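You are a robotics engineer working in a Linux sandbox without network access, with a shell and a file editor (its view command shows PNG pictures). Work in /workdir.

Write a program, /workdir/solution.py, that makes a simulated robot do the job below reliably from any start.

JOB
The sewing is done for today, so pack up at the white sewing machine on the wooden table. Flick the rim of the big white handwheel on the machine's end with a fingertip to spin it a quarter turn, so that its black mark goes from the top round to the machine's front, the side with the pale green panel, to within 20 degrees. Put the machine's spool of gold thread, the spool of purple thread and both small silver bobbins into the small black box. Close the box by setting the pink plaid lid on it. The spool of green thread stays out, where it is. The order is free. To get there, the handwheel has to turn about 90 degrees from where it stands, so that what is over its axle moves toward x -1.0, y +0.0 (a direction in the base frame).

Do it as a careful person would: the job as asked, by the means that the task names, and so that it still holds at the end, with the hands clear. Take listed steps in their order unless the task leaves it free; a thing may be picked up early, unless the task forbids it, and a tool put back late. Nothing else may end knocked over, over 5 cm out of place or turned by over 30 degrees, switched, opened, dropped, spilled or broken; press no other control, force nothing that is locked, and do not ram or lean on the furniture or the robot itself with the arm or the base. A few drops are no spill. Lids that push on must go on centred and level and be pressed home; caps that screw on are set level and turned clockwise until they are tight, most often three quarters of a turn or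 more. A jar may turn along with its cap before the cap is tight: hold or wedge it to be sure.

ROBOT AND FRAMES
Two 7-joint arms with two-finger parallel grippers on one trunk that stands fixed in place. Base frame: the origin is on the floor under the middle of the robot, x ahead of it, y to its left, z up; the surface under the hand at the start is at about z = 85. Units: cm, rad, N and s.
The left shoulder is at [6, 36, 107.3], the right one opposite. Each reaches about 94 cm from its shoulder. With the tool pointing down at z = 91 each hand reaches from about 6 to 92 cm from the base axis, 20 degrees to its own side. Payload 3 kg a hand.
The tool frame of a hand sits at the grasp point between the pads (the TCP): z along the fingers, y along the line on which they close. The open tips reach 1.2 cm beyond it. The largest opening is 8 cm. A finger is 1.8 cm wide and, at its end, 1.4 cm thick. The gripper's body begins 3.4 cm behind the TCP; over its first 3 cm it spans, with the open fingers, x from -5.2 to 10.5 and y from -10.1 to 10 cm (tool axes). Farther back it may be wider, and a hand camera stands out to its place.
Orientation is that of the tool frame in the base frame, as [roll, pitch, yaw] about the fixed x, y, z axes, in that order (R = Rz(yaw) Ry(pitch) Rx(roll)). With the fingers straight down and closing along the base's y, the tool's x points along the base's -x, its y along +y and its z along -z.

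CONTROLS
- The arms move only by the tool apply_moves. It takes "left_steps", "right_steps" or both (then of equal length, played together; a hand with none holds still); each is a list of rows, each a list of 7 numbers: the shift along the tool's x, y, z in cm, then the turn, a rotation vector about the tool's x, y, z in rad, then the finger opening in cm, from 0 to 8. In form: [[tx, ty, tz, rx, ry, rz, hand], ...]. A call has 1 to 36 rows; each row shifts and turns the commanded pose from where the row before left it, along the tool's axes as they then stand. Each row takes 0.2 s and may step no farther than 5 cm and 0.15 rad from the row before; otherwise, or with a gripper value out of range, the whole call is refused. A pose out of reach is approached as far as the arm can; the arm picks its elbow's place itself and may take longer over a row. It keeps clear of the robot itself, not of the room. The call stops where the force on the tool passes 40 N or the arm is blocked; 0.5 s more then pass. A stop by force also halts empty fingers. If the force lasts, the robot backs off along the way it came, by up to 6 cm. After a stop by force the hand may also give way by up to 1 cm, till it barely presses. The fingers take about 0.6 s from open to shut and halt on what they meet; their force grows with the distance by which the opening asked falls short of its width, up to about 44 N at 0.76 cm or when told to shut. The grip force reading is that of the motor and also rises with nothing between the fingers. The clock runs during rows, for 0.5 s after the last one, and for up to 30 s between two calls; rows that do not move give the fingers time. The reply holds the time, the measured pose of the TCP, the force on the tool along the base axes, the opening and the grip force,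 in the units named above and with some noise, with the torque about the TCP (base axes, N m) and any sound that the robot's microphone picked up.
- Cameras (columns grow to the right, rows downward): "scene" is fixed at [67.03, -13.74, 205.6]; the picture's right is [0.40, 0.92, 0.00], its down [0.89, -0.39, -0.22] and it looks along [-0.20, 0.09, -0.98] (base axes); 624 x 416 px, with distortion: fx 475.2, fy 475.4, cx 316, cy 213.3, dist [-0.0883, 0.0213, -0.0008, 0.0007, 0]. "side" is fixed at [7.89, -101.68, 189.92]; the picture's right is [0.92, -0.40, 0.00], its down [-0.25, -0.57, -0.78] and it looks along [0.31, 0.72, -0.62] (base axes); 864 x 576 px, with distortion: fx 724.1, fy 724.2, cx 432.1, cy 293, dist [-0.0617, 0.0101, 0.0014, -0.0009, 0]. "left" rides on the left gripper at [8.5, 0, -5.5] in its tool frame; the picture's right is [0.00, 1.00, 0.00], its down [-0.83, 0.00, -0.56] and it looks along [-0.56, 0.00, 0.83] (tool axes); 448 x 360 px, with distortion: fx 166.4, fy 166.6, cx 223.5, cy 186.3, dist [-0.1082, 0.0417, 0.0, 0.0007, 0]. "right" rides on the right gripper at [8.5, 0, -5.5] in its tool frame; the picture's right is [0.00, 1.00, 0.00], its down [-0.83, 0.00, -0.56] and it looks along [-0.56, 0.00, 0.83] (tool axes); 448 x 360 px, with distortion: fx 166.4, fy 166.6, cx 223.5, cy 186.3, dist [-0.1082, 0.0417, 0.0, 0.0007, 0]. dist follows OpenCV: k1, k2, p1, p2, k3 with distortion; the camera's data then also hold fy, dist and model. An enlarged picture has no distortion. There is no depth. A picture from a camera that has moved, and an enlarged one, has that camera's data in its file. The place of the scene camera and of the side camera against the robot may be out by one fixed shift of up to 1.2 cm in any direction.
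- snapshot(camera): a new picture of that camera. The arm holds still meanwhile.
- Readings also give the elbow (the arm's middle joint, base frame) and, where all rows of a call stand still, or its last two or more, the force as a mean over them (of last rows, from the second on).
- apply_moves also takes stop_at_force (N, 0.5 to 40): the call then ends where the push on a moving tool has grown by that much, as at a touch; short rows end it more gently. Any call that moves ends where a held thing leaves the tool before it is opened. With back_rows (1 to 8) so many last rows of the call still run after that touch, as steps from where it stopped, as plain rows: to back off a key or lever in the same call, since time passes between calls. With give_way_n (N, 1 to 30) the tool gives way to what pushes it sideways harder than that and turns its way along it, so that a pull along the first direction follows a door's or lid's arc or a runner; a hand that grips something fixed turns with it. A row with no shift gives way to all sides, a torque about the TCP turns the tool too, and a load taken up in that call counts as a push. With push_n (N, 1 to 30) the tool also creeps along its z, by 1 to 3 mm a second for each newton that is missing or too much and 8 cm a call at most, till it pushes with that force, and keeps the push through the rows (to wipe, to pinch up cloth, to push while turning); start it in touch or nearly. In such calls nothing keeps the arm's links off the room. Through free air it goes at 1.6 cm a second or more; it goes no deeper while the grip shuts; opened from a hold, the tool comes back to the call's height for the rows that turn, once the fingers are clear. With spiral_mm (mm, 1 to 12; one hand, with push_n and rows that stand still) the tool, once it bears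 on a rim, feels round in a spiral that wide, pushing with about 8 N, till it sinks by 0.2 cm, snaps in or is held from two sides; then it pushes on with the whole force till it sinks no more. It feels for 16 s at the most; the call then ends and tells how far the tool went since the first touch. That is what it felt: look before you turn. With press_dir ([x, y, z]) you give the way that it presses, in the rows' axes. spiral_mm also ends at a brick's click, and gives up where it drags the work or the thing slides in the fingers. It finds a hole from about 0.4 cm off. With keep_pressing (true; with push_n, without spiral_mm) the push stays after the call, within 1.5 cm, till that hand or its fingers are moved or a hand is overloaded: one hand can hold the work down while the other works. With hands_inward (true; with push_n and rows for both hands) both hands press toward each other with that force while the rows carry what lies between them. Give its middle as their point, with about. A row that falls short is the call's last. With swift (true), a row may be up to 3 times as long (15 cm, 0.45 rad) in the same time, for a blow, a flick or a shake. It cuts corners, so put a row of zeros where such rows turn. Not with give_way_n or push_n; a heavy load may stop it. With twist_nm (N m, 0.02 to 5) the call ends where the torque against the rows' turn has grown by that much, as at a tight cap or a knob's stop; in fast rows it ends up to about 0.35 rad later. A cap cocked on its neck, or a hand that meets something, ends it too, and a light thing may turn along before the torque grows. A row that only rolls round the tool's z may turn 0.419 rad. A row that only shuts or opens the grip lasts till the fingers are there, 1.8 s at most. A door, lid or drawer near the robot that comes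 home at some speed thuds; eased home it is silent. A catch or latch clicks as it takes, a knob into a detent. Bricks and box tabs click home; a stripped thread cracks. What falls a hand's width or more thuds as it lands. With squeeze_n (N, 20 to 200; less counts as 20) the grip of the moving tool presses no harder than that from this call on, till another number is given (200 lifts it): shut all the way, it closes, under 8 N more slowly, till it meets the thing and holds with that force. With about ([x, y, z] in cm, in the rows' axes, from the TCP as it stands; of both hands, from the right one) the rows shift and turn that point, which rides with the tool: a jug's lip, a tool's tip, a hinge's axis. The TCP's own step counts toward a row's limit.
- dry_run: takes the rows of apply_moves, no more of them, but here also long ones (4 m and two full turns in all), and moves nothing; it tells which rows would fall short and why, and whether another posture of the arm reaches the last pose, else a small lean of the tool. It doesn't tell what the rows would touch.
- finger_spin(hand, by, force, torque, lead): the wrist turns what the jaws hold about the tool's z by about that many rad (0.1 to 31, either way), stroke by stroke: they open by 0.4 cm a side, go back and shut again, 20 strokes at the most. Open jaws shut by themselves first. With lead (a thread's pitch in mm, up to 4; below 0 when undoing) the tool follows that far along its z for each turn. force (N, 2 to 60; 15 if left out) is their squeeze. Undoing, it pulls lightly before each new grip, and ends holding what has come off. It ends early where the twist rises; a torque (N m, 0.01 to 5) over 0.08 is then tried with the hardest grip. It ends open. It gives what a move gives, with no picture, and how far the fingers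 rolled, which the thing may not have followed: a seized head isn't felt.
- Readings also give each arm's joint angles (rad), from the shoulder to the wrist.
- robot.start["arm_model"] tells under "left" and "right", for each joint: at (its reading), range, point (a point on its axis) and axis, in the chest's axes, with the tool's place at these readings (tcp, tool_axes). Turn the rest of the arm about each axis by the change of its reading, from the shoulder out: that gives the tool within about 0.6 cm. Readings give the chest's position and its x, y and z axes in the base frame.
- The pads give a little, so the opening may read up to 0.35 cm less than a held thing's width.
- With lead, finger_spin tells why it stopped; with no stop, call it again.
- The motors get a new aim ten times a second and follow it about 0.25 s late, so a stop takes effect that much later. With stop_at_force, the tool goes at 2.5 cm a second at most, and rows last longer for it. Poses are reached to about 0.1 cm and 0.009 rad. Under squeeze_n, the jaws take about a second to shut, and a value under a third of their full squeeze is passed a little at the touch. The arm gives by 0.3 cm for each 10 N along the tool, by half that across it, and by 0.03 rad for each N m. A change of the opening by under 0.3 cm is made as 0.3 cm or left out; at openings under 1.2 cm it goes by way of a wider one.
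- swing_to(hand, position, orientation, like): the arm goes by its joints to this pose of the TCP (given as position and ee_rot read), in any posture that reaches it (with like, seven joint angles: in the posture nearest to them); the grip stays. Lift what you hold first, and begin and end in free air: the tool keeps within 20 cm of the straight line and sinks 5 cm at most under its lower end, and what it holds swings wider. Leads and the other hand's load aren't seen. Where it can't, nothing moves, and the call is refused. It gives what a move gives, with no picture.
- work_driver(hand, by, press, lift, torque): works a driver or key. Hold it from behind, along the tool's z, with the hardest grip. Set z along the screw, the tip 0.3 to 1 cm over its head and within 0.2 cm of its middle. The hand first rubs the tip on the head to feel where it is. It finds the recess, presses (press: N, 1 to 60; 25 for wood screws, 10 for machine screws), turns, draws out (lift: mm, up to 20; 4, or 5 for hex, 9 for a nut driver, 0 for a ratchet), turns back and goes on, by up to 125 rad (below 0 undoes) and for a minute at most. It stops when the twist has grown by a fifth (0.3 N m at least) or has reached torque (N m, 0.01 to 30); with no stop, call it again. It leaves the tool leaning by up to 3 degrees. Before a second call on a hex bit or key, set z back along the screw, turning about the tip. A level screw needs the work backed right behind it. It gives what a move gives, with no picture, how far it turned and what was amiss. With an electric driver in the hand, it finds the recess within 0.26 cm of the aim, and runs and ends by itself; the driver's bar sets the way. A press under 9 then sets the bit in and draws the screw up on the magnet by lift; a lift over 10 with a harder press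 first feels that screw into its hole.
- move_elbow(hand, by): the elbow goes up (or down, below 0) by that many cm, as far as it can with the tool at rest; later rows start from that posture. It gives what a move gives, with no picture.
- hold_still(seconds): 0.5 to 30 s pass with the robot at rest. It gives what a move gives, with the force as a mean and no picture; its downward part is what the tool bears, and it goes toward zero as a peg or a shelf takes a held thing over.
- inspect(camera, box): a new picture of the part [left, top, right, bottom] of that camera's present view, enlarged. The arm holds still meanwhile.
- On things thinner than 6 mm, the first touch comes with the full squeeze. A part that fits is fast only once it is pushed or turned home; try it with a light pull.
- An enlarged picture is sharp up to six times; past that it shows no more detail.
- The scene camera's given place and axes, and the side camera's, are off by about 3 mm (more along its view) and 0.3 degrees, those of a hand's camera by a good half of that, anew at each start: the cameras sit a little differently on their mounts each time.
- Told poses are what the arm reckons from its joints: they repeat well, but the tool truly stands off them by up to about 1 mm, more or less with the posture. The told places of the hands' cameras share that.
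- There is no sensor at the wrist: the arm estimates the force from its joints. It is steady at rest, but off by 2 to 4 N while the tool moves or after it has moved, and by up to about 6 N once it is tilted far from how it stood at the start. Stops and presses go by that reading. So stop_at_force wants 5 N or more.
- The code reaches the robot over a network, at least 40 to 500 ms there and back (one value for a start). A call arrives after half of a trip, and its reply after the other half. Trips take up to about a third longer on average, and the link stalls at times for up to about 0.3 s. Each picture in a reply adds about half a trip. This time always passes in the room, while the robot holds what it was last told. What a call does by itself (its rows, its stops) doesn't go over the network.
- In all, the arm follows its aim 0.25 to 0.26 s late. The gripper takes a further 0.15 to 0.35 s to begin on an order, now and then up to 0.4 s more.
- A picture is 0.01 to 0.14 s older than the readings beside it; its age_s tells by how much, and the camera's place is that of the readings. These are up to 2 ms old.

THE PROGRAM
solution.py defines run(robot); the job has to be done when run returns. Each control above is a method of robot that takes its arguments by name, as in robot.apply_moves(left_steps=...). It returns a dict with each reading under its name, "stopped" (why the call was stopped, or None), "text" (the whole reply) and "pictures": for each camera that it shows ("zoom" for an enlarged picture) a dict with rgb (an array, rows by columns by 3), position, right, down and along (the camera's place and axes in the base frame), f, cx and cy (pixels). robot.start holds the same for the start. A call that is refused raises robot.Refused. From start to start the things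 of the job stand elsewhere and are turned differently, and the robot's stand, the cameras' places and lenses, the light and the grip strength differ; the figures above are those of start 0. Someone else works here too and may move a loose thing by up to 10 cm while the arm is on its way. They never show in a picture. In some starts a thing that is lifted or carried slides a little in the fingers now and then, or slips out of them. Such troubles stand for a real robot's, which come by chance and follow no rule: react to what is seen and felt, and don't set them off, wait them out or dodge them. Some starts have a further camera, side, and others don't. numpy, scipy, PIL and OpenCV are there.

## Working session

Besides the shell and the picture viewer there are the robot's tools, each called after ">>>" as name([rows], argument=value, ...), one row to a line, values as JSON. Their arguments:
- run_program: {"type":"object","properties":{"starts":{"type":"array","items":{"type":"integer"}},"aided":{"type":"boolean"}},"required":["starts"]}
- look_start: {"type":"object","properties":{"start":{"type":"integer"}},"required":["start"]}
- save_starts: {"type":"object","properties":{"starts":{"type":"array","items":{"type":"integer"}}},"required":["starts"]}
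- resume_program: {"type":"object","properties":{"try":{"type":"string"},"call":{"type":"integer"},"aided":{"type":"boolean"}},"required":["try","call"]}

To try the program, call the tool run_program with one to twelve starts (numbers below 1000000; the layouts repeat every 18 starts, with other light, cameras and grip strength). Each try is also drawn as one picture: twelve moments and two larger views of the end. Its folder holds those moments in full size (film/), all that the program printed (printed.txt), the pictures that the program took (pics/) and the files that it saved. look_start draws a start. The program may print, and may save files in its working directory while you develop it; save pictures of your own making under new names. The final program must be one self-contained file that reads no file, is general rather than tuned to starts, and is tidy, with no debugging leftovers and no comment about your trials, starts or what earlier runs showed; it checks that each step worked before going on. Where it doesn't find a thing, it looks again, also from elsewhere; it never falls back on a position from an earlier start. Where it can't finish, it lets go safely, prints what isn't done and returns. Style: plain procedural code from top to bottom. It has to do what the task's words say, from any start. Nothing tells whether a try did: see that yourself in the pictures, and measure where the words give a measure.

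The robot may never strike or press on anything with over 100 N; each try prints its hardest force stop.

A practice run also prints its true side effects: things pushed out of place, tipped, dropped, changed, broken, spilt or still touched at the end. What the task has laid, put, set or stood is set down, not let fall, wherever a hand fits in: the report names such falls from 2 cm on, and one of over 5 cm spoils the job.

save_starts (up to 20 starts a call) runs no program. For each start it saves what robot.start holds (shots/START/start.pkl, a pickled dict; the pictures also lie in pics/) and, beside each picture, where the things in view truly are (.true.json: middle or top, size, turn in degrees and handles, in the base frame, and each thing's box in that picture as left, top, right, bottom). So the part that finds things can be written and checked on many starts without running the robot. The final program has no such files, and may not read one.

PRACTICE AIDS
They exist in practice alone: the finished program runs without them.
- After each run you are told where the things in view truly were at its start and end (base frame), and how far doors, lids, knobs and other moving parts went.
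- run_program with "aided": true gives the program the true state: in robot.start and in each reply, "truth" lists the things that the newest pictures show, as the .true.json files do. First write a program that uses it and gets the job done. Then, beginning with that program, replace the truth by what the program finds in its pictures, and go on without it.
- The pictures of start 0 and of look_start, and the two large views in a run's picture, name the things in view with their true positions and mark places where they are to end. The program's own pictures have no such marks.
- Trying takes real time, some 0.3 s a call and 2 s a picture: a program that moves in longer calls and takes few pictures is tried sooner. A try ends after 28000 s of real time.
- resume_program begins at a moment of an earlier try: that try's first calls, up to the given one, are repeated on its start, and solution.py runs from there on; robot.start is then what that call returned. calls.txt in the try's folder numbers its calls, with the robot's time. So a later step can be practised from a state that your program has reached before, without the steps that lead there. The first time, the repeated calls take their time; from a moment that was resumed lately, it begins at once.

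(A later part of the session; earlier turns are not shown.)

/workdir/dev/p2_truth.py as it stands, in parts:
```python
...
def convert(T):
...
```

View /workdir/v/sheet039_230.png

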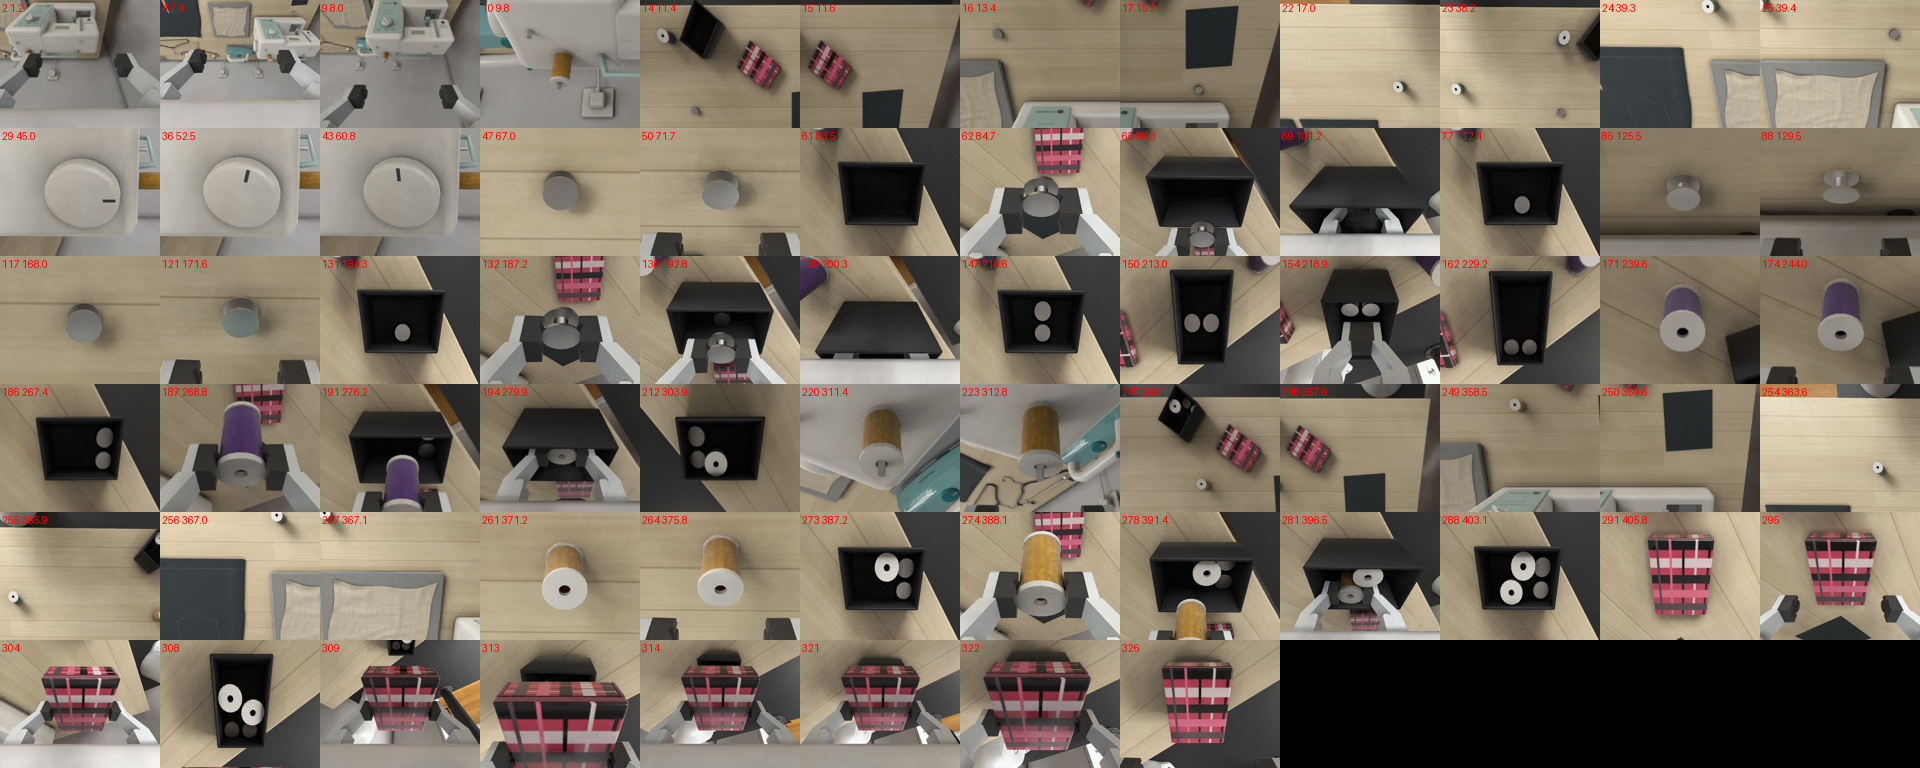

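View /workdir/v/sheet039_233.png

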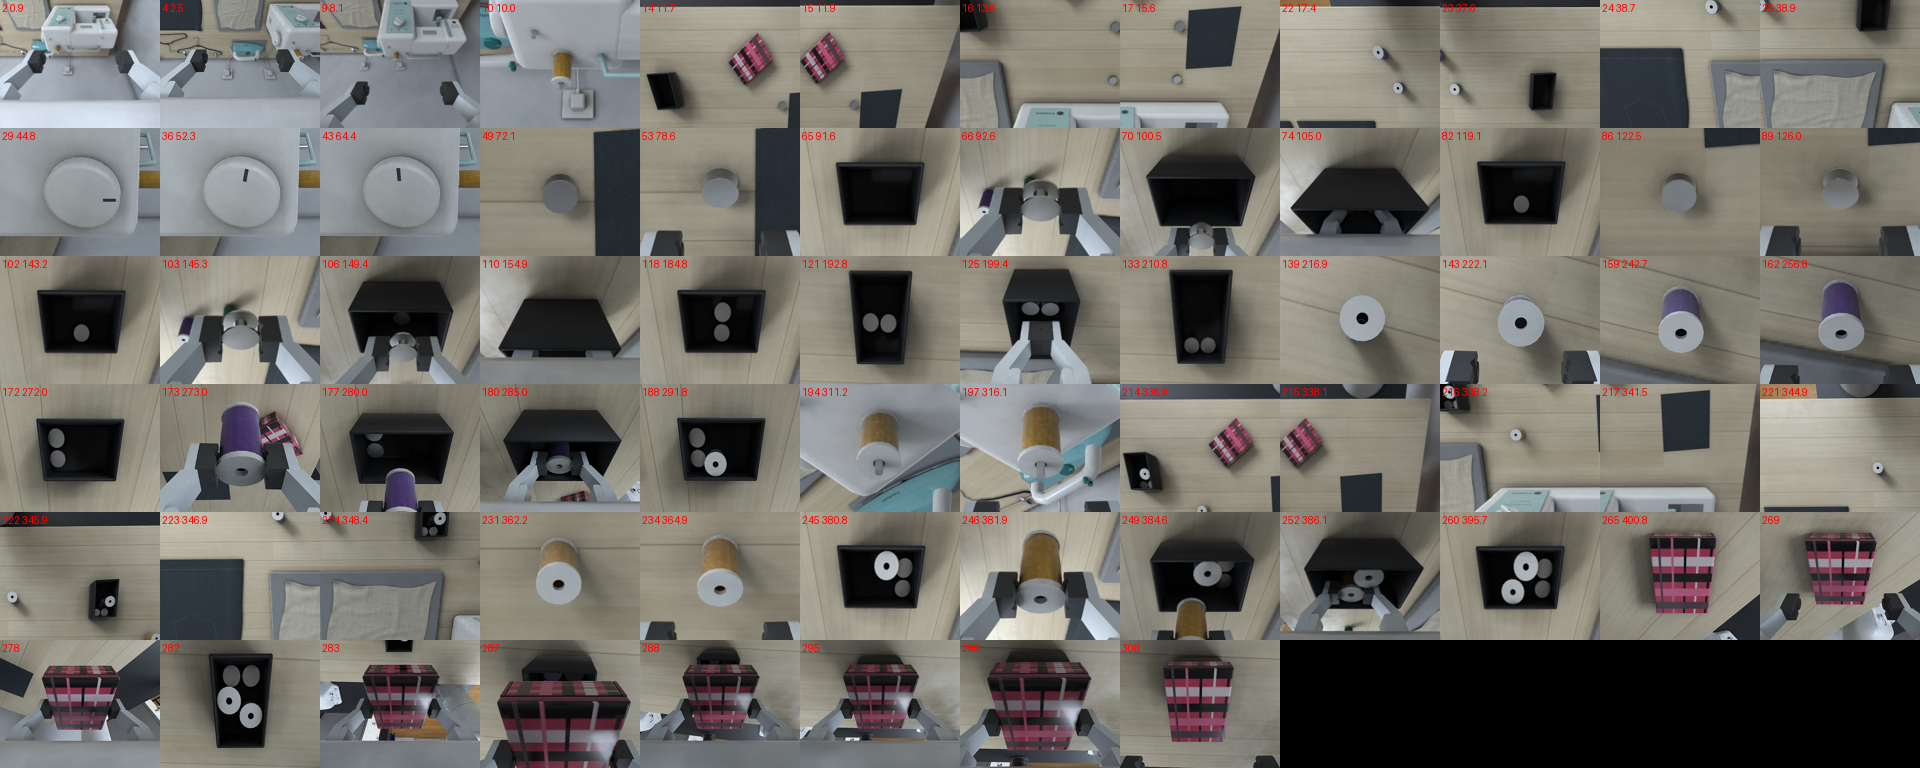

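View /workdir/v/sheet039_226.png

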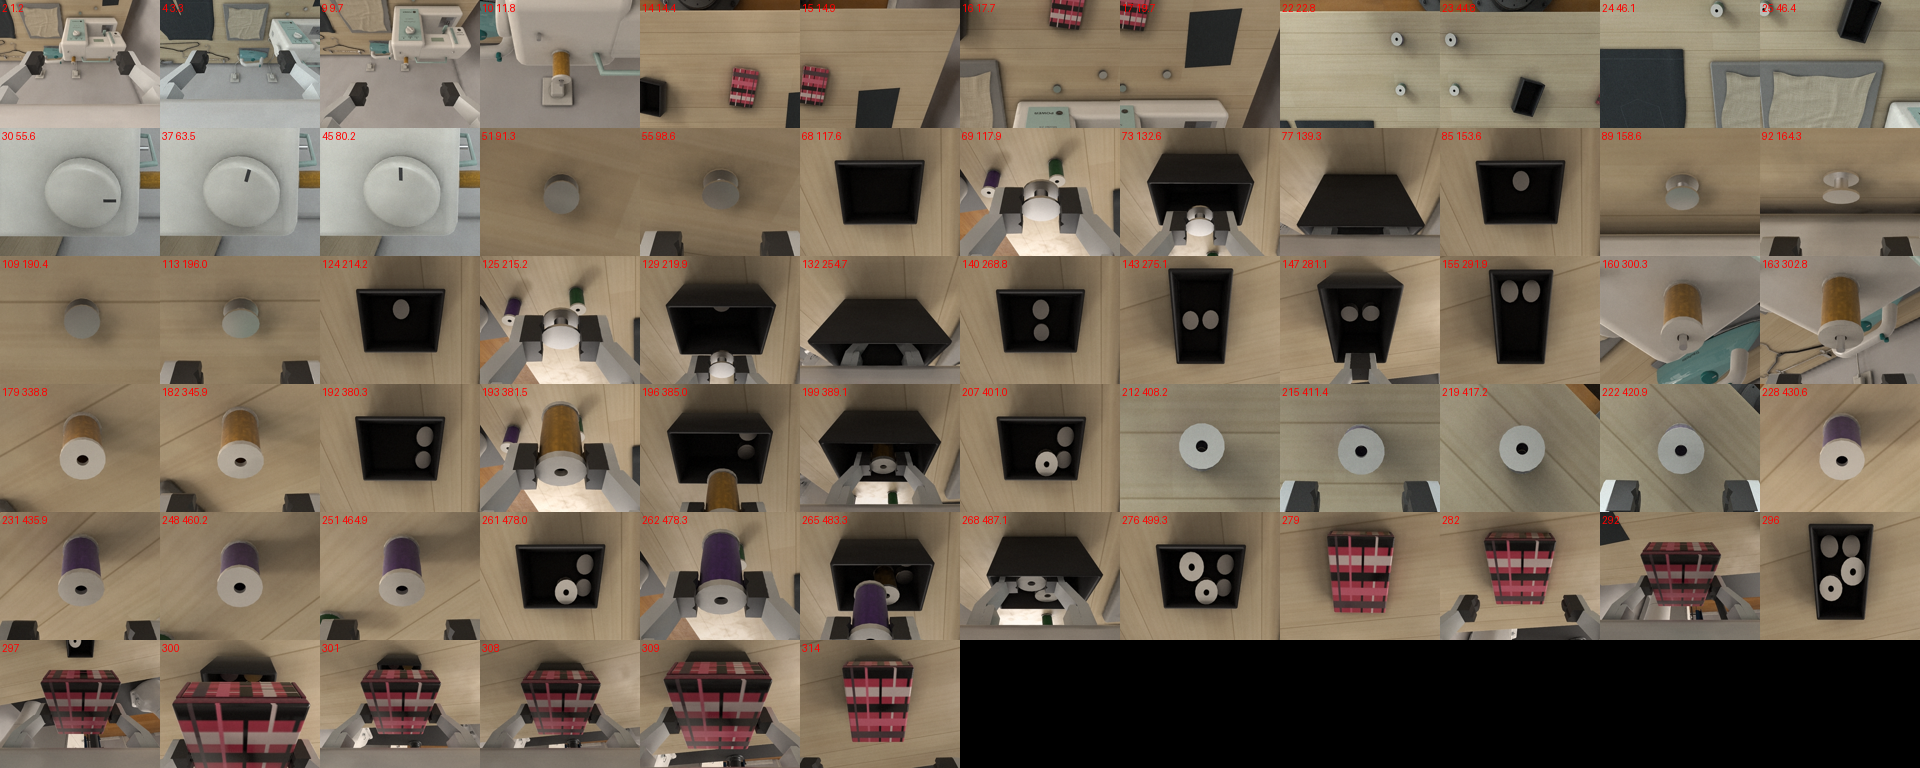

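View /workdir/v/sheet039_227.png

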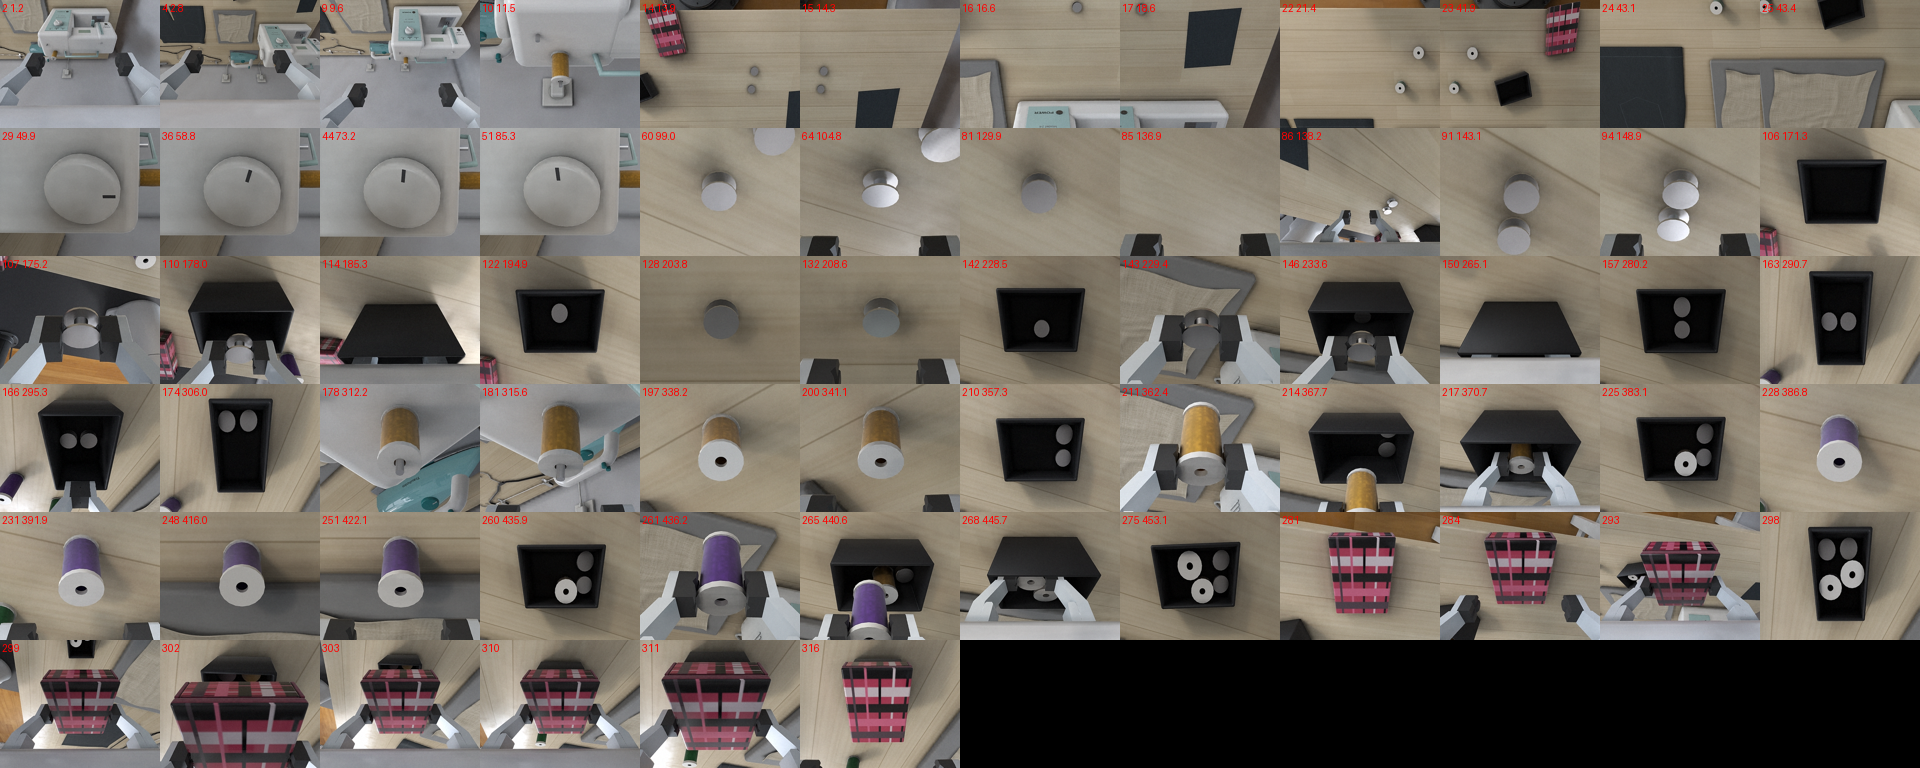

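```bash
cd /workdir; sed -n 1033,1240p solution.py
```

```text
def holds(hand, kind):
    if kind == "lid":
        return grip_width(hand) > 6 and in_hand(hand, kind) is not None
    return abs(grip_width(hand) - SIZE[kind][0] + 0.1) < 0.35


def let_go(hand, kind):
    set_fingers(hand, OPENING[kind])
    job["held"] = None


def approach(hand, thing, most_slant):
    """Bring the open fingers right over a thing, looking at it on the way. Returns the way to it, or None."""
    job["opening"][hand], stage = OPENING[thing["kind"]], 0
    for _ in range(8):
        way = way_to_grip(hand, thing, most_slant)
        if way is None or thing["thread"] == "green":
            break
        miss = way[max(stage - 1, 0)] - job["aim"][hand]
        if stage and (np.linalg.norm(miss[:3]) > 1.2 or np.linalg.norm(miss[3:]) > 0.3):
            stage = 0
            rise(hand, way[0][2])
        if stage == 2:
            return way if thing["thread"] or thing["kind"] != "spool" else None
        if not (move(hand, way[1]) if stage else travel(hand, way[0])) or not look_again(hand, thing):
            break
        stage += 1
    rise(hand, max(HOVER, thing["at"][2] + 12))
    return None


def close_fingers(hand, kind):
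    """Close the fingers on a thing. The soft lid is only just touched, since it has to keep its width."""
    if kind != "lid":
        set_fingers(hand, 0.0)
        return holds(hand, kind)
    for opening in (6.7, 6.72, 6.75, 6.78):
        set_fingers(hand, 7.1)
        set_fingers(hand, opening)
        job["reply"] = job["robot"].hold_still(seconds=1.0)
        if grip_width(hand) > 6.65:
            return True
        let_go(hand, kind)
    return False


def take(hand, thing, most_slant):
    """Grip a thing and lift it. True if the hand then holds it."""
    kind, way = thing["kind"], approach(hand, thing, most_slant)
    if way is None:
        return False
    if move(hand, way[1]):
        feel_toward(hand, way[2])
    grip = job["aim"][hand]
    forget(thing)
    if np.linalg.norm(grip[:3] - way[2][:3]) < 0.6 and close_fingers(hand, kind):
        job["held"] = dict(thing, hand=hand, slant=slant_of(thing, way[2]),
                           grip=(grip[:3] - middle_of(thing)) @ tool_axes(grip))
        move(hand, way[1], step=2.0)
        move(hand, way[0])
        if holds(hand, kind):
            return True
    let_go(hand, kind)
    move(hand, way[0])
    return False


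def ways_to_set_aside(hand):
    """Runs of three poses that stand the held thing on a free spot which both hands reach, as upright as can be."""
    held, pose = job["held"], job["aim"][hand]
    half = SIZE[held["kind"]][0] / 2

    def cost(option):
        spot, twist = option
        worst = max(0.7, *[strain(either, spot) for either in HANDS])
        useless = worst > 0.95 or np.linalg.norm((spot - held["at"])[:2]) < 4
        return np.linalg.norm(spot[:2] - pose[:2]) + 40 * worst + 60 * useless + 30 * abs(twist)

    ahead = job["wheel"][0] + np.arange(TABLE_EDGE + 6 + half, BOARD[0][0] - half, 2)
    spots = grid(ahead, np.arange(-24, 25, 3), [TABLE])
    spots = spots[distance_to_things(spots + UP) > half + 4.5]
    options = sorted(((spot, twist) for spot in spots for twist in (0, 0.8, -0.8)), key=cost)
    for lean in dict.fromkeys(np.clip(held["slant"], -0.7, [0.6, 0.5, 0.4, 0.3, 0])):
        height = half_height(held["kind"], turn([0, held["slant"] - lean, 0]))
        for spot, twist in options:
            end = make_pose(spot + UP * height, pose[3] + twist, lean * heading(pose[3] + twist))
            end = shifted(end, tool_axes(end) @ held["grip"])
            yield [shifted(end, UP * 9), shifted(end, UP * 2.5), end]


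def set_aside(hand):
    """Stand whatever the hand holds on the table and open the fingers."""
    held, kind = job["held"], job["held"]["kind"]
    for _ in range(3):
        rise(hand)
        if not holds(hand, kind):
            break
        way = choose_way(hand, ways_to_set_aside(hand), OPENING[kind])
        if way and travel(hand, way[0]) and holds(hand, kind) and move(hand, way[1]):
            feel_toward(hand, way[2])
            middle = way[2][:3] - tool_axes(way[2]) @ held["grip"]
            standing = make_thing(kind, np.r_[middle[:2], TABLE], turn(UP * way[2][3]))
            job["things"].append(dict(standing, thread=held["thread"]))
            break
    else:
        if holds(hand, kind):
            feel_toward(hand, at_height(job["aim"][hand], TABLE + HANG[kind]))
    let_go(hand, kind)
    rise(hand)


def ways_to_push(hand, thing):
    """Runs of poses in which the shut fingers push a thing to where they can get round it, the shortest first."""
    kind, middle, frame = thing["kind"], middle_of(thing), frame_of(thing)
    corners = (grid(*[[-0.5, 0, 0.5]] * 3) * SIZE[kind]) @ frame.T
    height = half_height(kind, frame)

    def room(shifts):
        points = np.vstack([middle + corners + shift for shift in shifts])
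        return min(distance_to_things(points, thing).min(), distance_to_machine(points, MACHINE_PARTS + [BOARD]).min(),
                   points[:, 0].min() - job["wheel"][0] - TABLE_EDGE, 0.6)

    angles = grip_yaws(hand, thing)[0] + np.arange(16) * np.pi / 8
    for most_slant, length, angle in grid([0.9, np.pi], [3, 5, 7, 9, 11], angles):
        along = np.r_[heading(angle), 0]
        moved = dict(thing, at=thing["at"] + along * length)
        if (room(np.outer(np.arange(1, length + 1), along)) > room([0]) - 0.3
                and choose_way(hand, grip_ways(hand, moved, most_slant), OPENING[kind] + 1.5, thing, 0.2)):
            for aside, tips, yaw in grid([0, 0.7, -0.7], [min(height - 0.1, 1.15), min(2 * height - 0.4, 1.9)],
                                         yaws_for(hand, angle, np.pi / 2)):
                behind = middle - along * ((corners @ along).max() + 1.3) + np.cross(UP, along) * aside
                start = make_pose(behind - 0.8 * along + UP * (tips - height + TIP), yaw)
                yield [at_height(start, HOVER), shifted(start, 4.5 * UP), start,
                       *[shifted(start, along * (0.8 + part)) for part in (length / 2, length)]]


def push_clear(hand, thing):
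    """Push a thing away from whatever keeps the fingers from it. True if the hand has a way to try that."""
    way = choose_way(hand, ways_to_push(hand, thing), 0.0, thing, 0.3)
    job["opening"][hand] = 0.0
    if way is None or not travel(hand, way[0]):
        return False
    if move(hand, way[1]) and feel_toward(hand, way[2]):
        feel_toward(hand, way[-1])
        along = (way[-1] - way[2])[:3] / np.linalg.norm((way[-1] - way[2])[:3])
        thing["at"] = thing["at"] + along * max((job["aim"][hand] - way[2])[:3] @ along - 0.8, 0)
        move(hand, shifted(job["aim"][hand], -0.5 * along))
    job["failures"] = []
    rise(hand)
    return True


def to_fetch(kind):
    """The known things of a kind that belong in or on the box, the surest and nearest first."""
    things = [thing for thing in things_of(kind) if thing["thread"] != "green"] if things_of("box") else []
    return sorted(things, key=lambda thing: (len(failed_yaws(thing)) // 3, not thing["thread"], thing["at"][0]))


def locate(kind):
    """A thing of this kind to fetch, searched for if none is known, or None."""
    if not to_fetch(kind):
        search()
    if not to_fetch(kind) and kind == "spool":
        for hand in HANDS:
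            park(hand)
        job["things"] += filter(None, [find_gold_on_pin()])
    return next(iter(to_fetch(kind)), None)


def direct_hands(thing):
    """The hands that can take a thing squarely and bring it to the box, the handiest first."""
    box = things_of("box")[0]
    limit = max(1, min(strain(hand, box["at"]) for hand in HANDS))
    return [hand for hand in hands_for(thing["at"], box["at"])
            if strain(hand, thing["at"]) <= 1 and strain(hand, box["at"]) <= limit
            and box_view(hand, box, thing["kind"]) and way_to_grip(hand, thing, SQUARE)]


def fetch(kind):
    """Get a thing of this kind into an upright hand that also reaches the box. Returns the hand, or None."""
    unseen = 0
    for _ in range(12):
        thing = locate(kind)
        if thing is None:
            unseen += 1
            if unseen == len(SURVEY_POSES):
                break
            continue
        failures, direct = len(failed_yaws(thing)), direct_hands(thing)
        hands = direct or [hand for hand in hands_for(thing["at"]) if way_to_grip(hand, thing)]
        if (failures > 2 or not hands) and not on_machine(thing):
            if any(push_clear(hand, thing) for hand in hands_for(thing["at"])):
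                continue
        if not hands:
            forget(thing)
            continue
        hand = hands[failures // 2 % len(hands)]
        if not take(hand, thing, SQUARE if direct else np.pi):
            job["failures"].append((middle_of(thing), job["aim"][hand][3]))
        elif direct:
            return hand
        else:
            set_aside(hand)
    return None


# ---------------------------------------------------------------- filling the box
```

```bash
cd /workdir; cat runs/039_start230/pics/223_zoom.json | head -c 900; echo; echo; echo 230; sed -n 186,225p runs/039_start230/calls.txt | tr '\n' ';'; echo; echo 233; sed -n 168,200p runs/039_start233/calls.txt | tr '\n' ';'; echo; echo 222; sed -n 212,250p runs/039_start222/calls.txt | tr '\n' ';'; echo; sed -n 411,436p solution.py; ls runs/039_start230/film runs/039_start233/film
```

```text
{"position": [66.51, 13.38, 124.92], "right": [0.865, 0.5017, 0.0021], "down": [0.3097, -0.537, 0.7847], "along": [0.3948, -0.6782, -0.6198], "f": 557.5, "cx": 229.3, "cy": 166.1, "age_s": 0.055}

230
186 267.4 s apply_moves;187 268.8 s apply_moves;188 271.4 s apply_moves;189 272.5 s hold_still;190 272.6 s inspect;191 276.2 s apply_moves;192 277.3 s hold_still;193 277.4 s inspect;194 279.9 s apply_moves;195 282.4 s apply_moves;196 283.8 s apply_moves;197 285.0 s apply_moves;198 286.2 s apply_moves;199 287.1 s apply_moves;200 290.6 s apply_moves;201 291.6 s move_elbow;202 292.8 s apply_moves;203 293.8 s apply_moves;204 294.6 s apply_moves;205 295.8 s apply_moves;206 296.6 s apply_moves;207 298.3 s apply_moves;208 299.2 s move_elbow;209 300.5 s apply_moves;210 301.4 s move_elbow;211 302.7 s apply_moves;212 303.9 s apply_moves;213 305.1 s apply_moves;214 306.2 s hold_still;215 306.3 s inspect;216 306.5 s inspect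;217 306.7 s inspect;218 306.9 s inspect;219 308.6 s apply_moves;220 311.4 s apply_moves;221 312.5 s hold_still;222 312.6 s inspect;223 312.8 s inspect;224 313.0 s inspect;225 313.2 s inspect;
233
168 263.8 s inspect;169 266.4 s apply_moves;170 268.6 s apply_moves;171 270.7 s apply_moves;172 272.0 s apply_moves;173 273.0 s apply_moves;174 273.8 s apply_moves;175 277.9 s apply_moves;176 278.9 s apply_moves;177 280.0 s apply_moves;178 281.2 s apply_moves;179 282.0 s apply_moves;180 285.0 s apply_moves;181 286.2 s apply_moves;182 287.3 s hold_still;183 287.4 s inspect;184 287.6 s inspect;185 287.9 s inspect;186 288.1 s inspect;187 289.8 s apply_moves;188 291.8 s apply_moves;189 292.9 s hold_still;190 293.1 s inspect;191 293.2 s inspect;192 293.4 s inspect;193 293.6 s inspect;194 311.2 s apply_moves;195 313.1 s apply_moves;196 314.9 s apply_moves;197 316.1 s apply_moves;198 317.3 s hold_still;199 317.4 s inspect;200 318.8 s apply_moves;
222
212 344.1 s apply_moves;213 346.3 s apply_moves;214 347.4 s apply_moves;215 348.8 s apply_moves;216 353.4 s apply_moves;217 357.8 s apply_moves;218 359.0 s hold_still;219 359.1 s inspect;220 361.4 s apply_moves;221 362.6 s hold_still;222 362.8 s inspect;223 364.2 s apply_moves;224 366.5 s apply_moves;225 368.0 s apply_moves;226 369.4 s apply_moves;227 371.0 s hold_still;228 372.3 s apply_moves;229 373.4 s apply_moves;230 374.6 s hold_still;231 374.8 s inspect;232 376.4 s apply_moves;233 377.3 s apply_moves;234 381.7 s apply_moves;235 384.1 s apply_moves;236 385.3 s hold_still;237 385.5 s inspect;238 385.8 s inspect;239 386.1 s inspect;240 386.4 s inspect;241 389.0 s apply_moves;242 391.0 s apply_moves;243 392.2 s hold_still;244 392.4 s inspect;245 392.7 s inspect;246 393.0 s inspect;247 393.3 s inspect;248 412.6 s apply_moves;249 413.8 s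 hold_still;250 414.0 s inspect;
def lens_of(hand):
    """The hand's camera: its place and axes in the tool frame, and the gains that make the gripper's body grey."""
    picture, pose = job["reply"]["pictures"][hand], measured(hand)
    axes, grey = tool_axes(pose), np.median(picture["rgb"][-25:-3, 150:-150], axis=(0, 1))
    return {"f": picture["f"], "centre": np.array([picture["cx"], picture["cy"]]), "dist": picture["dist"],
            "size": np.array(picture["rgb"].shape[1::-1]), "mount": (picture["position"] - pose[:3]) @ axes,
            "axes": np.array([picture["right"], picture["down"], picture["along"]]) @ axes,
            "gains": grey.min() / grey}


def look(hand, point, half):
    """An enlarged picture from the hand's camera of what lies within about half of the point."""
    if not job["settled"]:
        job["reply"], job["settled"] = job["robot"].hold_still(seconds=0.5), True
    lens, pose = job["lens"][hand], measured(hand)
    x, y, depth = lens["axes"] @ (tool_axes(pose).T @ (point - pose[:3]) - lens["mount"])
    depth = max(depth, 3.0)
    spread = min((x * x + y * y) / depth ** 2, 2.0)
    middle = lens["centre"] + lens["f"] * np.array([x, y]) / depth * np.polyval([*lens["dist"][1::-1], 1], spread)
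    reach = lens["size"] * np.clip(lens["f"] * half / depth / lens["size"][1], 1 / 12, 0.495)
    middle = np.clip(middle, reach, lens["size"] - reach)
    box = [int(edge) for edge in (*(middle - reach), *(middle + reach))]
    reply = job["robot"].inspect(camera=hand, box=box)
    return prepared(reply["pictures"]["zoom"], pose[:3] + tool_axes(pose) @ lens["mount"], depth, lens["gains"])


runs/039_start230/film:
00_0s.png
01_16s.png
02_57s.png
03_80s.png
04_110s.png
05_131s.png
06_163s.png
07_193s.png
08_240s.png
09_282s.png
10_369s.png
11_412s.png

runs/039_start233/film:
00_0s.png
01_17s.png
02_56s.png
03_77s.png
04_101s.png
05_122s.png
06_153s.png
07_195s.png
08_243s.png
09_285s.png
10_365s.png
11_407s.png
```

```bash
cd /workdir; sed -n 151,190p solution.py; sed -n 308,375p solution.py; sed -n 773,796p solution.py; cat build.sh; for s in 230 233 222; do echo $s; grep -n -B0 -A0 . runs/039_start$s/calls.txt >/dev/null; done; sed -n 155,182p runs/039_start233/calls.txt | tr '\n' ';'; echo; sed -n 186,236p runs/039_start222/calls.txt | tr '\n' ';'
```

```text
def move(hand, *goals, step=4.0, **options):
    """Take the hand in straight lines through the poses. True if it got there without a stop."""
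    poses, rows = steps_through(hand, goals, step), []
    for before, after in zip(poses, poses[1:]):
        axes = tool_axes(before)
        twist = Rotation.from_matrix(axes.T @ tool_axes(after)).as_rotvec()
        rows.append([*(axes.T @ (after - before)[:3]).tolist(), *twist.tolist(), job["opening"][hand]])
    for first in range(0, len(rows), 36):
        job["reply"] = job["robot"].apply_moves(**{hand + "_steps": rows[first:first + 36]}, **options)
        job["aim"][hand], job["settled"] = poses[min(first + 36, len(rows))], False
        miss = measured(hand) - job["aim"][hand]
        if job["reply"]["stopped"] or np.linalg.norm(miss[:3]) > 0.6 or np.linalg.norm(miss[3:]) > 0.05:
            job["aim"][hand] = measured(hand)
            return False
        job["aim"][hand] = job["aim"][hand] + 0.3 * miss
    return True


def feel_toward(hand, goal, force=7.0):
    """Move slowly and stop at a touch. True if nothing was touched."""
    return move(hand, goal, step=0.5, stop_at_force=force)


def rise(hand, z=HOVER):
    return move(hand, at_height(job["aim"][hand], max(z, job["aim"][hand][2])))


def set_fingers(hand, opening, squeeze=20):
    """Drive the fingers to an opening and return the width that they reach."""
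    job["opening"][hand] = float(opening)
    rows = [[0, 0, 0, 0, 0, 0, float(opening)]]
    job["reply"] = job["robot"].apply_moves(**{hand + "_steps": rows}, squeeze_n=squeeze)
    return grip_width(hand)


def grip_width(hand):
    return job["reply"][hand + "_grip_width"]


# ---------------------------------------------------------------- reach and clearance
def follow(hand, way):
    """Go along a way in stages, lifting the elbow whenever it swings out toward the wall. True if it got there."""
    poses = steps_through(hand, way, 3.9, 0.125)[1:]
    while poses:
        room = job["wheel"][1] + ELBOW_LIMIT - job["reply"][hand + "_elbow"][1]
        if room < 5:
            job["reply"] = job["robot"].move_elbow(hand=hand, by=12)
        count = max(3, int(room / 1.4))
        if not move(hand, *poses[:count]):
            return False
        poses = poses[count:]
    return True


def swing(hand, goal, like):
    """Take the hand to a pose by its joints, so that the arm ends in a posture like the given one."""
    orientation = Rotation.from_matrix(tool_axes(goal)).as_euler("xyz")
    try:
        job["reply"] = job["robot"].swing_to(hand=hand, position=goal[:3].tolist(), orientation=orientation.tolist(),
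                                             like=np.array(like).tolist())
    except job["robot"].Refused:
        return
    job["aim"][hand], job["settled"] = goal, False
    job["aim"][hand] = measured(hand)


def untwist(hand):
    """Undo a twist of the upper arm, with the hand in free air, since it would swing the elbow out to the wall."""
    twist, high = job["reply"][hand + "_joint angles"][2], at_height(job["aim"][hand], max(job["aim"][hand][2], 106))
    if abs(twist) > 0.8 and hand_clearance(high, 8.0) > 7 and move(hand, high):
        swing(hand, high, job["reply"][hand + "_joint angles"] + twist * np.array([1, 0, -1, 0, 0, 0, 0]))


def park_pose(hand):
    return make_pose([38, 36 if hand == "left" else -40, 142])


def park(hand):
    """Take the hand up to its own side. If the arm sticks on the way, it swings there in its first posture."""
    untwist(hand)
    goal = park_pose(hand)
    way = plan_travel(hand, goal)
    if way is not None:
        follow(hand, way)
    if np.linalg.norm(job["aim"][hand][:3] - goal[:3]) > 4:
        rise(hand, 106)
        swing(hand, goal, job["first posture"][hand])


def travel(hand, goal):
    """Go to a pose by a clear way, with the other hand out of the way. True if it got there."""
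    other = HANDS[hand == "left"]
    if np.linalg.norm(job["aim"][other][:3] - park_pose(other)[:3]) > 4:
        park(other)
    untwist(hand)
    parked = False
    for _ in range(4):
        way = plan_travel(hand, goal)
        if way is not None and follow(hand, way):
            return True
        if way is None or "left the tool" not in (job["reply"]["stopped"] or ""):
            if parked:
                break
            park(hand)
            parked = True
    return False


def search(hands=HANDS):
    """Look over the table from high up, from other places each time, and list the things that stand on it."""
    pose, tiles, known = np.array(SURVEY_POSES[job["searches"] % len(SURVEY_POSES)], float), [], job["things"]
    job["searches"] += 1
    for hand in hands:
        if travel(hand, pose * [1, 1 if hand == "left" else -1, 1, 1, 1, 1]):
            for tile in grid([-39, -19], [-42, -14, 8, 32]):
                if len(hands) == 1 or (tile[1] > 0) == (hand == "left"):
                    middle = np.r_[job["wheel"][:2] + tile, TABLE]
                    tiles.append((look(hand, middle, 16), middle))
    job["things"] = [thing for thing in known if on_machine(thing)]
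    for kind, most, least_score in (("box", 1, 0.35), ("lid", 1, 0.35), ("spool", 3, 0.42), ("bobbin", 2, 0.35)):
        seen = clearest(thing for picture, middle in tiles for thing in sightings(picture, kind, middle, 23)
                        if thing["score"] > least_score and stands_free(thing))
        job["things"] += seen[:most] or [thing for thing in known if thing["kind"] == kind == "box"]
    for spool in things_of("spool"):
        for before in known:
            if np.linalg.norm(before["at"] - spool["at"]) < 1:
                spool["thread"] = spool["thread"] or before["thread"]
    for picture, middle in tiles:
        note_fallen(picture, middle)
    note_specks([(*speck, picture) for picture, middle in tiles for speck in specks(picture, middle + UP, 23)])


#!/bin/bash
cd /workdir
if [ "$1" = final ]; then cat src/[1-8]_*.py | grep -v '#DEV' > solution.py; else cat src/[1-9]_*.py > solution.py; fi
python -c "import ast;ast.parse(open('solution.py').read())" && python -m pyflakes solution.py 2>/dev/null; wc -l solution.py
230
233
222
155 237.9 s apply_moves;156 239.0 s apply_moves;157 240.2 s apply_moves;158 241.6 s apply_moves;159 242.7 s hold_still;160 242.8 s inspect;161 255.0 s apply_moves;162 256.8 s apply_moves;163 259.4 s apply_moves;164 260.5 s hold_still;165 260.6 s inspect;166 262.6 s apply_moves;167 263.7 s hold_still;168 263.8 s inspect;169 266.4 s apply_moves;170 268.6 s apply_moves;171 270.7 s apply_moves;172 272.0 s apply_moves;173 273.0 s apply_moves;174 273.8 s apply_moves;175 277.9 s apply_moves;176 278.9 s apply_moves;177 280.0 s apply_moves;178 281.2 s apply_moves;179 282.0 s apply_moves;180 285.0 s apply_moves;181 286.2 s apply_moves;182 287.3 s hold_still;
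186 305.3 s swing_to;187 306.8 s apply_moves;188 308.0 s hold_still;189 308.2 s inspect;190 314.9 s apply_moves;191 318.2 s apply_moves;192 319.5 s hold_still;193 319.6 s inspect;194 321.6 s apply_moves;195 322.7 s hold_still;196 322.9 s inspect;197 324.5 s apply_moves;198 326.9 s apply_moves;199 328.4 s apply_moves;200 329.8 s apply_moves;201 331.5 s hold_still;202 332.8 s apply_moves;203 334.1 s apply_moves;204 335.2 s hold_still;205 335.5 s inspect;206 336.7 s apply_moves;207 337.9 s hold_still;208 338.1 s inspect;209 341.3 s apply_moves;210 342.4 s hold_still;211 342.6 s inspect;212 344.1 s apply_moves;213 346.3 s apply_moves;214 347.4 s apply_moves;215 348.8 s apply_moves;216 353.4 s apply_moves;217 357.8 s apply_moves;218 359.0 s hold_still;219 359.1 s inspect;220 361.4 s apply_moves;221 362.6 s hold_still;222 362.8 s inspect;223 364.2 s apply_moves;224 366.5 s apply_moves;225 368.0 s apply_moves;226 369.4 s apply_moves;227 371.0 s hold_still;228 372.3 s apply_moves;229 373.4 s apply_moves;230 374.6 s hold_still;231 374.8 s inspect;232 376.4 s apply_moves;233 377.3 s apply_moves;234 381.7 s apply_moves;235 384.1 s apply_moves;236 385.3 s hold_still;
```

```bash
cd /workdir; python - <<'E'
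from PIL import Image, ImageDraw
items=[("230","246"),("230","248"),("230","249"),("233","214"),("233","216"),("222","255"),("222","264"),("222","279")]
import glob
sheet=Image.new("RGB",(448*4,360*2))
for i,(s,n) in enumerate(items):
    f=glob.glob(f"runs/039_start{s}/pics/{n}_*.png")
    if not f: print("none",s,n); continue
    im=Image.open(f[0]).convert("RGB"); im.thumbnail((448,360)); ImageDraw.Draw(im).text((3,3),f"{s} {n}",fill=(255,0,0)); sheet.paste(im,(i%4*448,i//4*360))
sheet.save("v/slipcheck039.png")
E
```

```text
none 230 246
```

```bash
cd /workdir; cmp solution.py dev/final_v039.py && cat > solution.py <<'E'
def run(robot):
    print("stopped:", robot.start.get("stopped"))
    print(robot.start["text"][:1500])
    for thing in robot.start.get("truth", []):
        print(str(thing)[:160])
E
echo probe in place
```

```text
probe in place
```

View /workdir/v/slipcheck039.png

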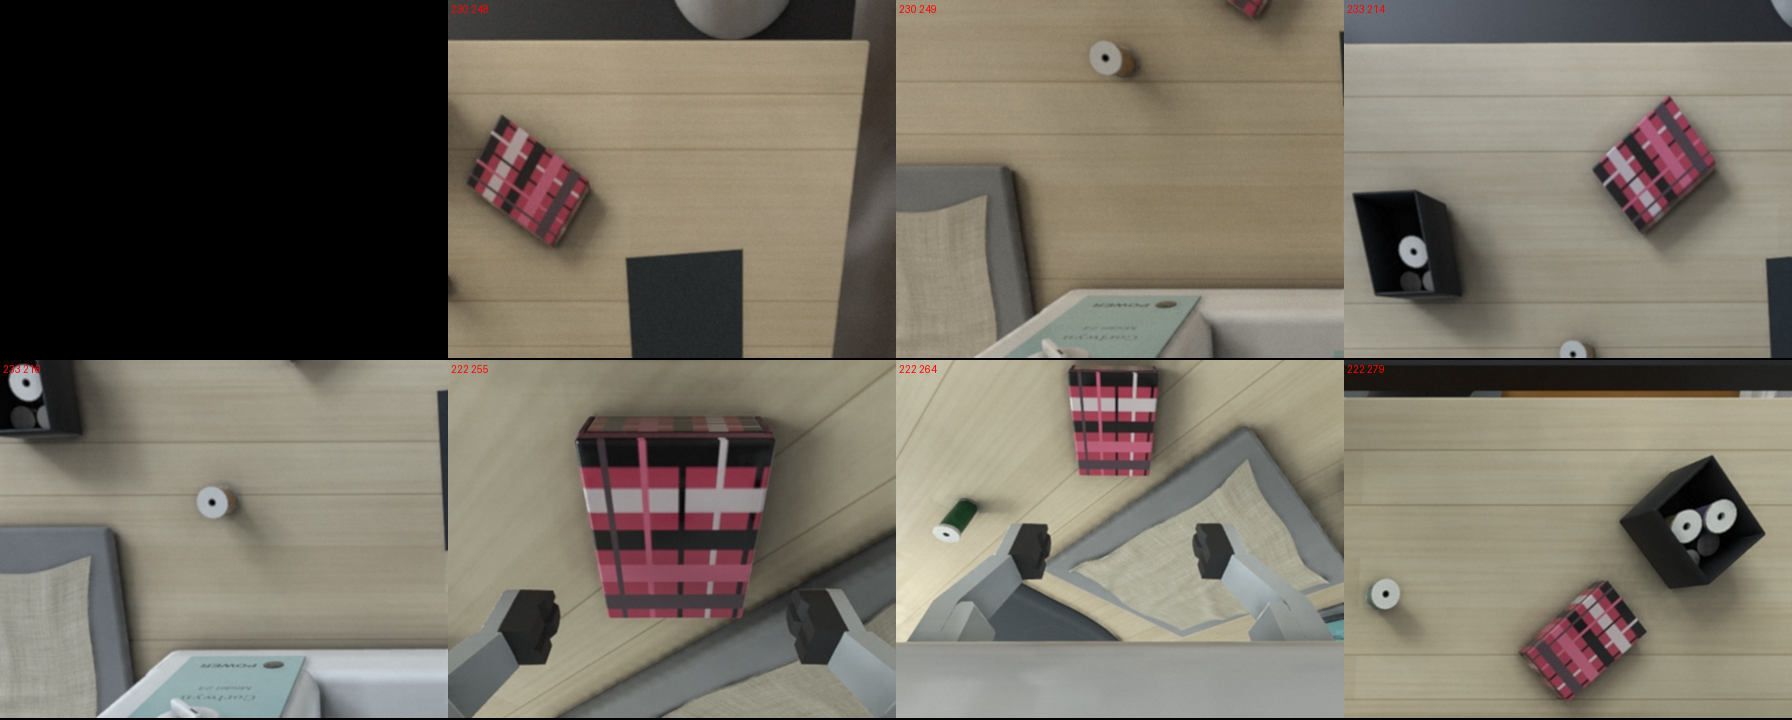

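>>> resume_program(try="039_start222", call=228)

```text
start 222: the program ran to its end; ended at 372 s after 0 calls; force stops 0; side effects: pin box lid is still touched; picture: runs/040_start222/film.png
truly, at the start (base frame, cm): handwheel middle [74.0, 16.9, 109.0], turned to -0.0 degrees (shut 0.0, open 360.0); bobbin middle [43.5, 31.7, 85.6], turned 113.0 degrees; black pin box middle [34.1, 12.9, 87.6], turned 45.0 degrees; bobbin middle [51.2, 21.5, 85.6], turned -21.0 degrees; gold topstitching thread middle [76.5, 25.0, 116.6], turned -90.0 degrees; thread spool middle [41.7, -23.0, 87.1], turned 63.0 degrees; plaid box lid middle [32.3, 30.3, 86.2], turned -44.0 degrees; stitch dial middle [63.5, 26.7, 107.2], turned to -40.0 degrees (shut -40.0, open 40.0); presser foot lever middle [67.0, 44.9, 103.2], turned to 0.0 degrees (shut 0.0, open 45.0)
truly, at the end (base frame, cm): handwheel middle [74.0, 16.9, 109.0], turned to 88.1 degrees (shut 0.0, open 360.0); bobbin middle [36.9, 14.2, 86.0], turned 72.0 degrees; black pin box middle [34.2, 12.9, 87.6], turned 45.0 degrees; bobbin middle [35.4, 15.8, 86.0], turned -36.0 degrees; gold topstitching thread middle [34.4, 11.3, 87.5], turned 38.0 degrees; thread spool middle [33.6, 14.2, 87.5], turned 153.0 degrees; plaid box lid middle [44.8, 5.9, 90.1], turned -44.0 degrees; thread spool middle [40.0, -15.0, 87.1], turned -90.0 degrees; felt pressing board middle [70.0, -2.0, 85.8], turned -90.0 degrees; linen square middle [70.3, -2.3, 86.7], its own corners [[55.5, 12.2, 86.7], [55.1, -14.0, 87.4], [83.4, -15.5, 86.7], [84.1, 10.6, 87.1]], 100% lying open; stitch dial middle [63.5, 26.7, 107.2], turned to -40.0 degrees (shut -40.0, open 40.0); sewing machine middle [72.9, 37.4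, 102.2], turned -90.0 degrees
truly, parts that move: handwheel turns from 0 (shut) to 360 (open) degrees: -0 at the start, -0 to 88.1 on the way, 88.1 at the end; stitch dial turns from -40 (shut) to 40 (open) degrees: -40 at the start, -40 to -40 on the way, -40 at the end; presser foot lever turns from 0 (shut) to 45 (open) degrees: 0 at the start, 0 to 0 on the way, 0 at the end; iron heat dial turns from 0 (shut) to 270 (open) degrees: 0 at the start, 0 to 0 on the way, 0 at the end; presser foot slides from 0 (shut) to 10 (open) mm: 0 at the start, 0 to 0 on the way, 0 at the end
stopped: None
time: 372.3
left_position: [38.27, 35.99, 141.92]
left_ee_rot: [-3.14, -0.002, 3.14]
left_ft_force: [1.6, -0.6, -1.7]
left_torque: [0.03, 0.01, 0.0]
left_grip_width: 7.95
left_finger_force: 0.1
left_joint angles: [0.113, -0.499, -0.066, 1.634, -0.031, 2.009, 0.04]
left_elbow: [-1.8, 37.4, 139.01]
right_position: [44.83, 5.79, 91.25]
right_ee_rot: [3.141, -0.004, 2.37]
right_ft_force: [0.4, 0.3, -1.8]
right_torque: [0.02, 0.09, 0.2]
right_grip_width: 6.78
right_finger_force: 3.8
right_joint angles: [0.206, 0.347, 0.627, 2.131, -0.295, 0.747, 1.794]
right_elbow: [21.71, -27.79, 134.7]
right joints allow a turn about the tool's z of: [0.349, -5.934]
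chest position: [0.02, 0.0, 107.3]
chest axes: [[1.0, 0.0, -0.0001], [0.0, 1.0, 0.0], [0.0001, 0.0, 1.0]]
```

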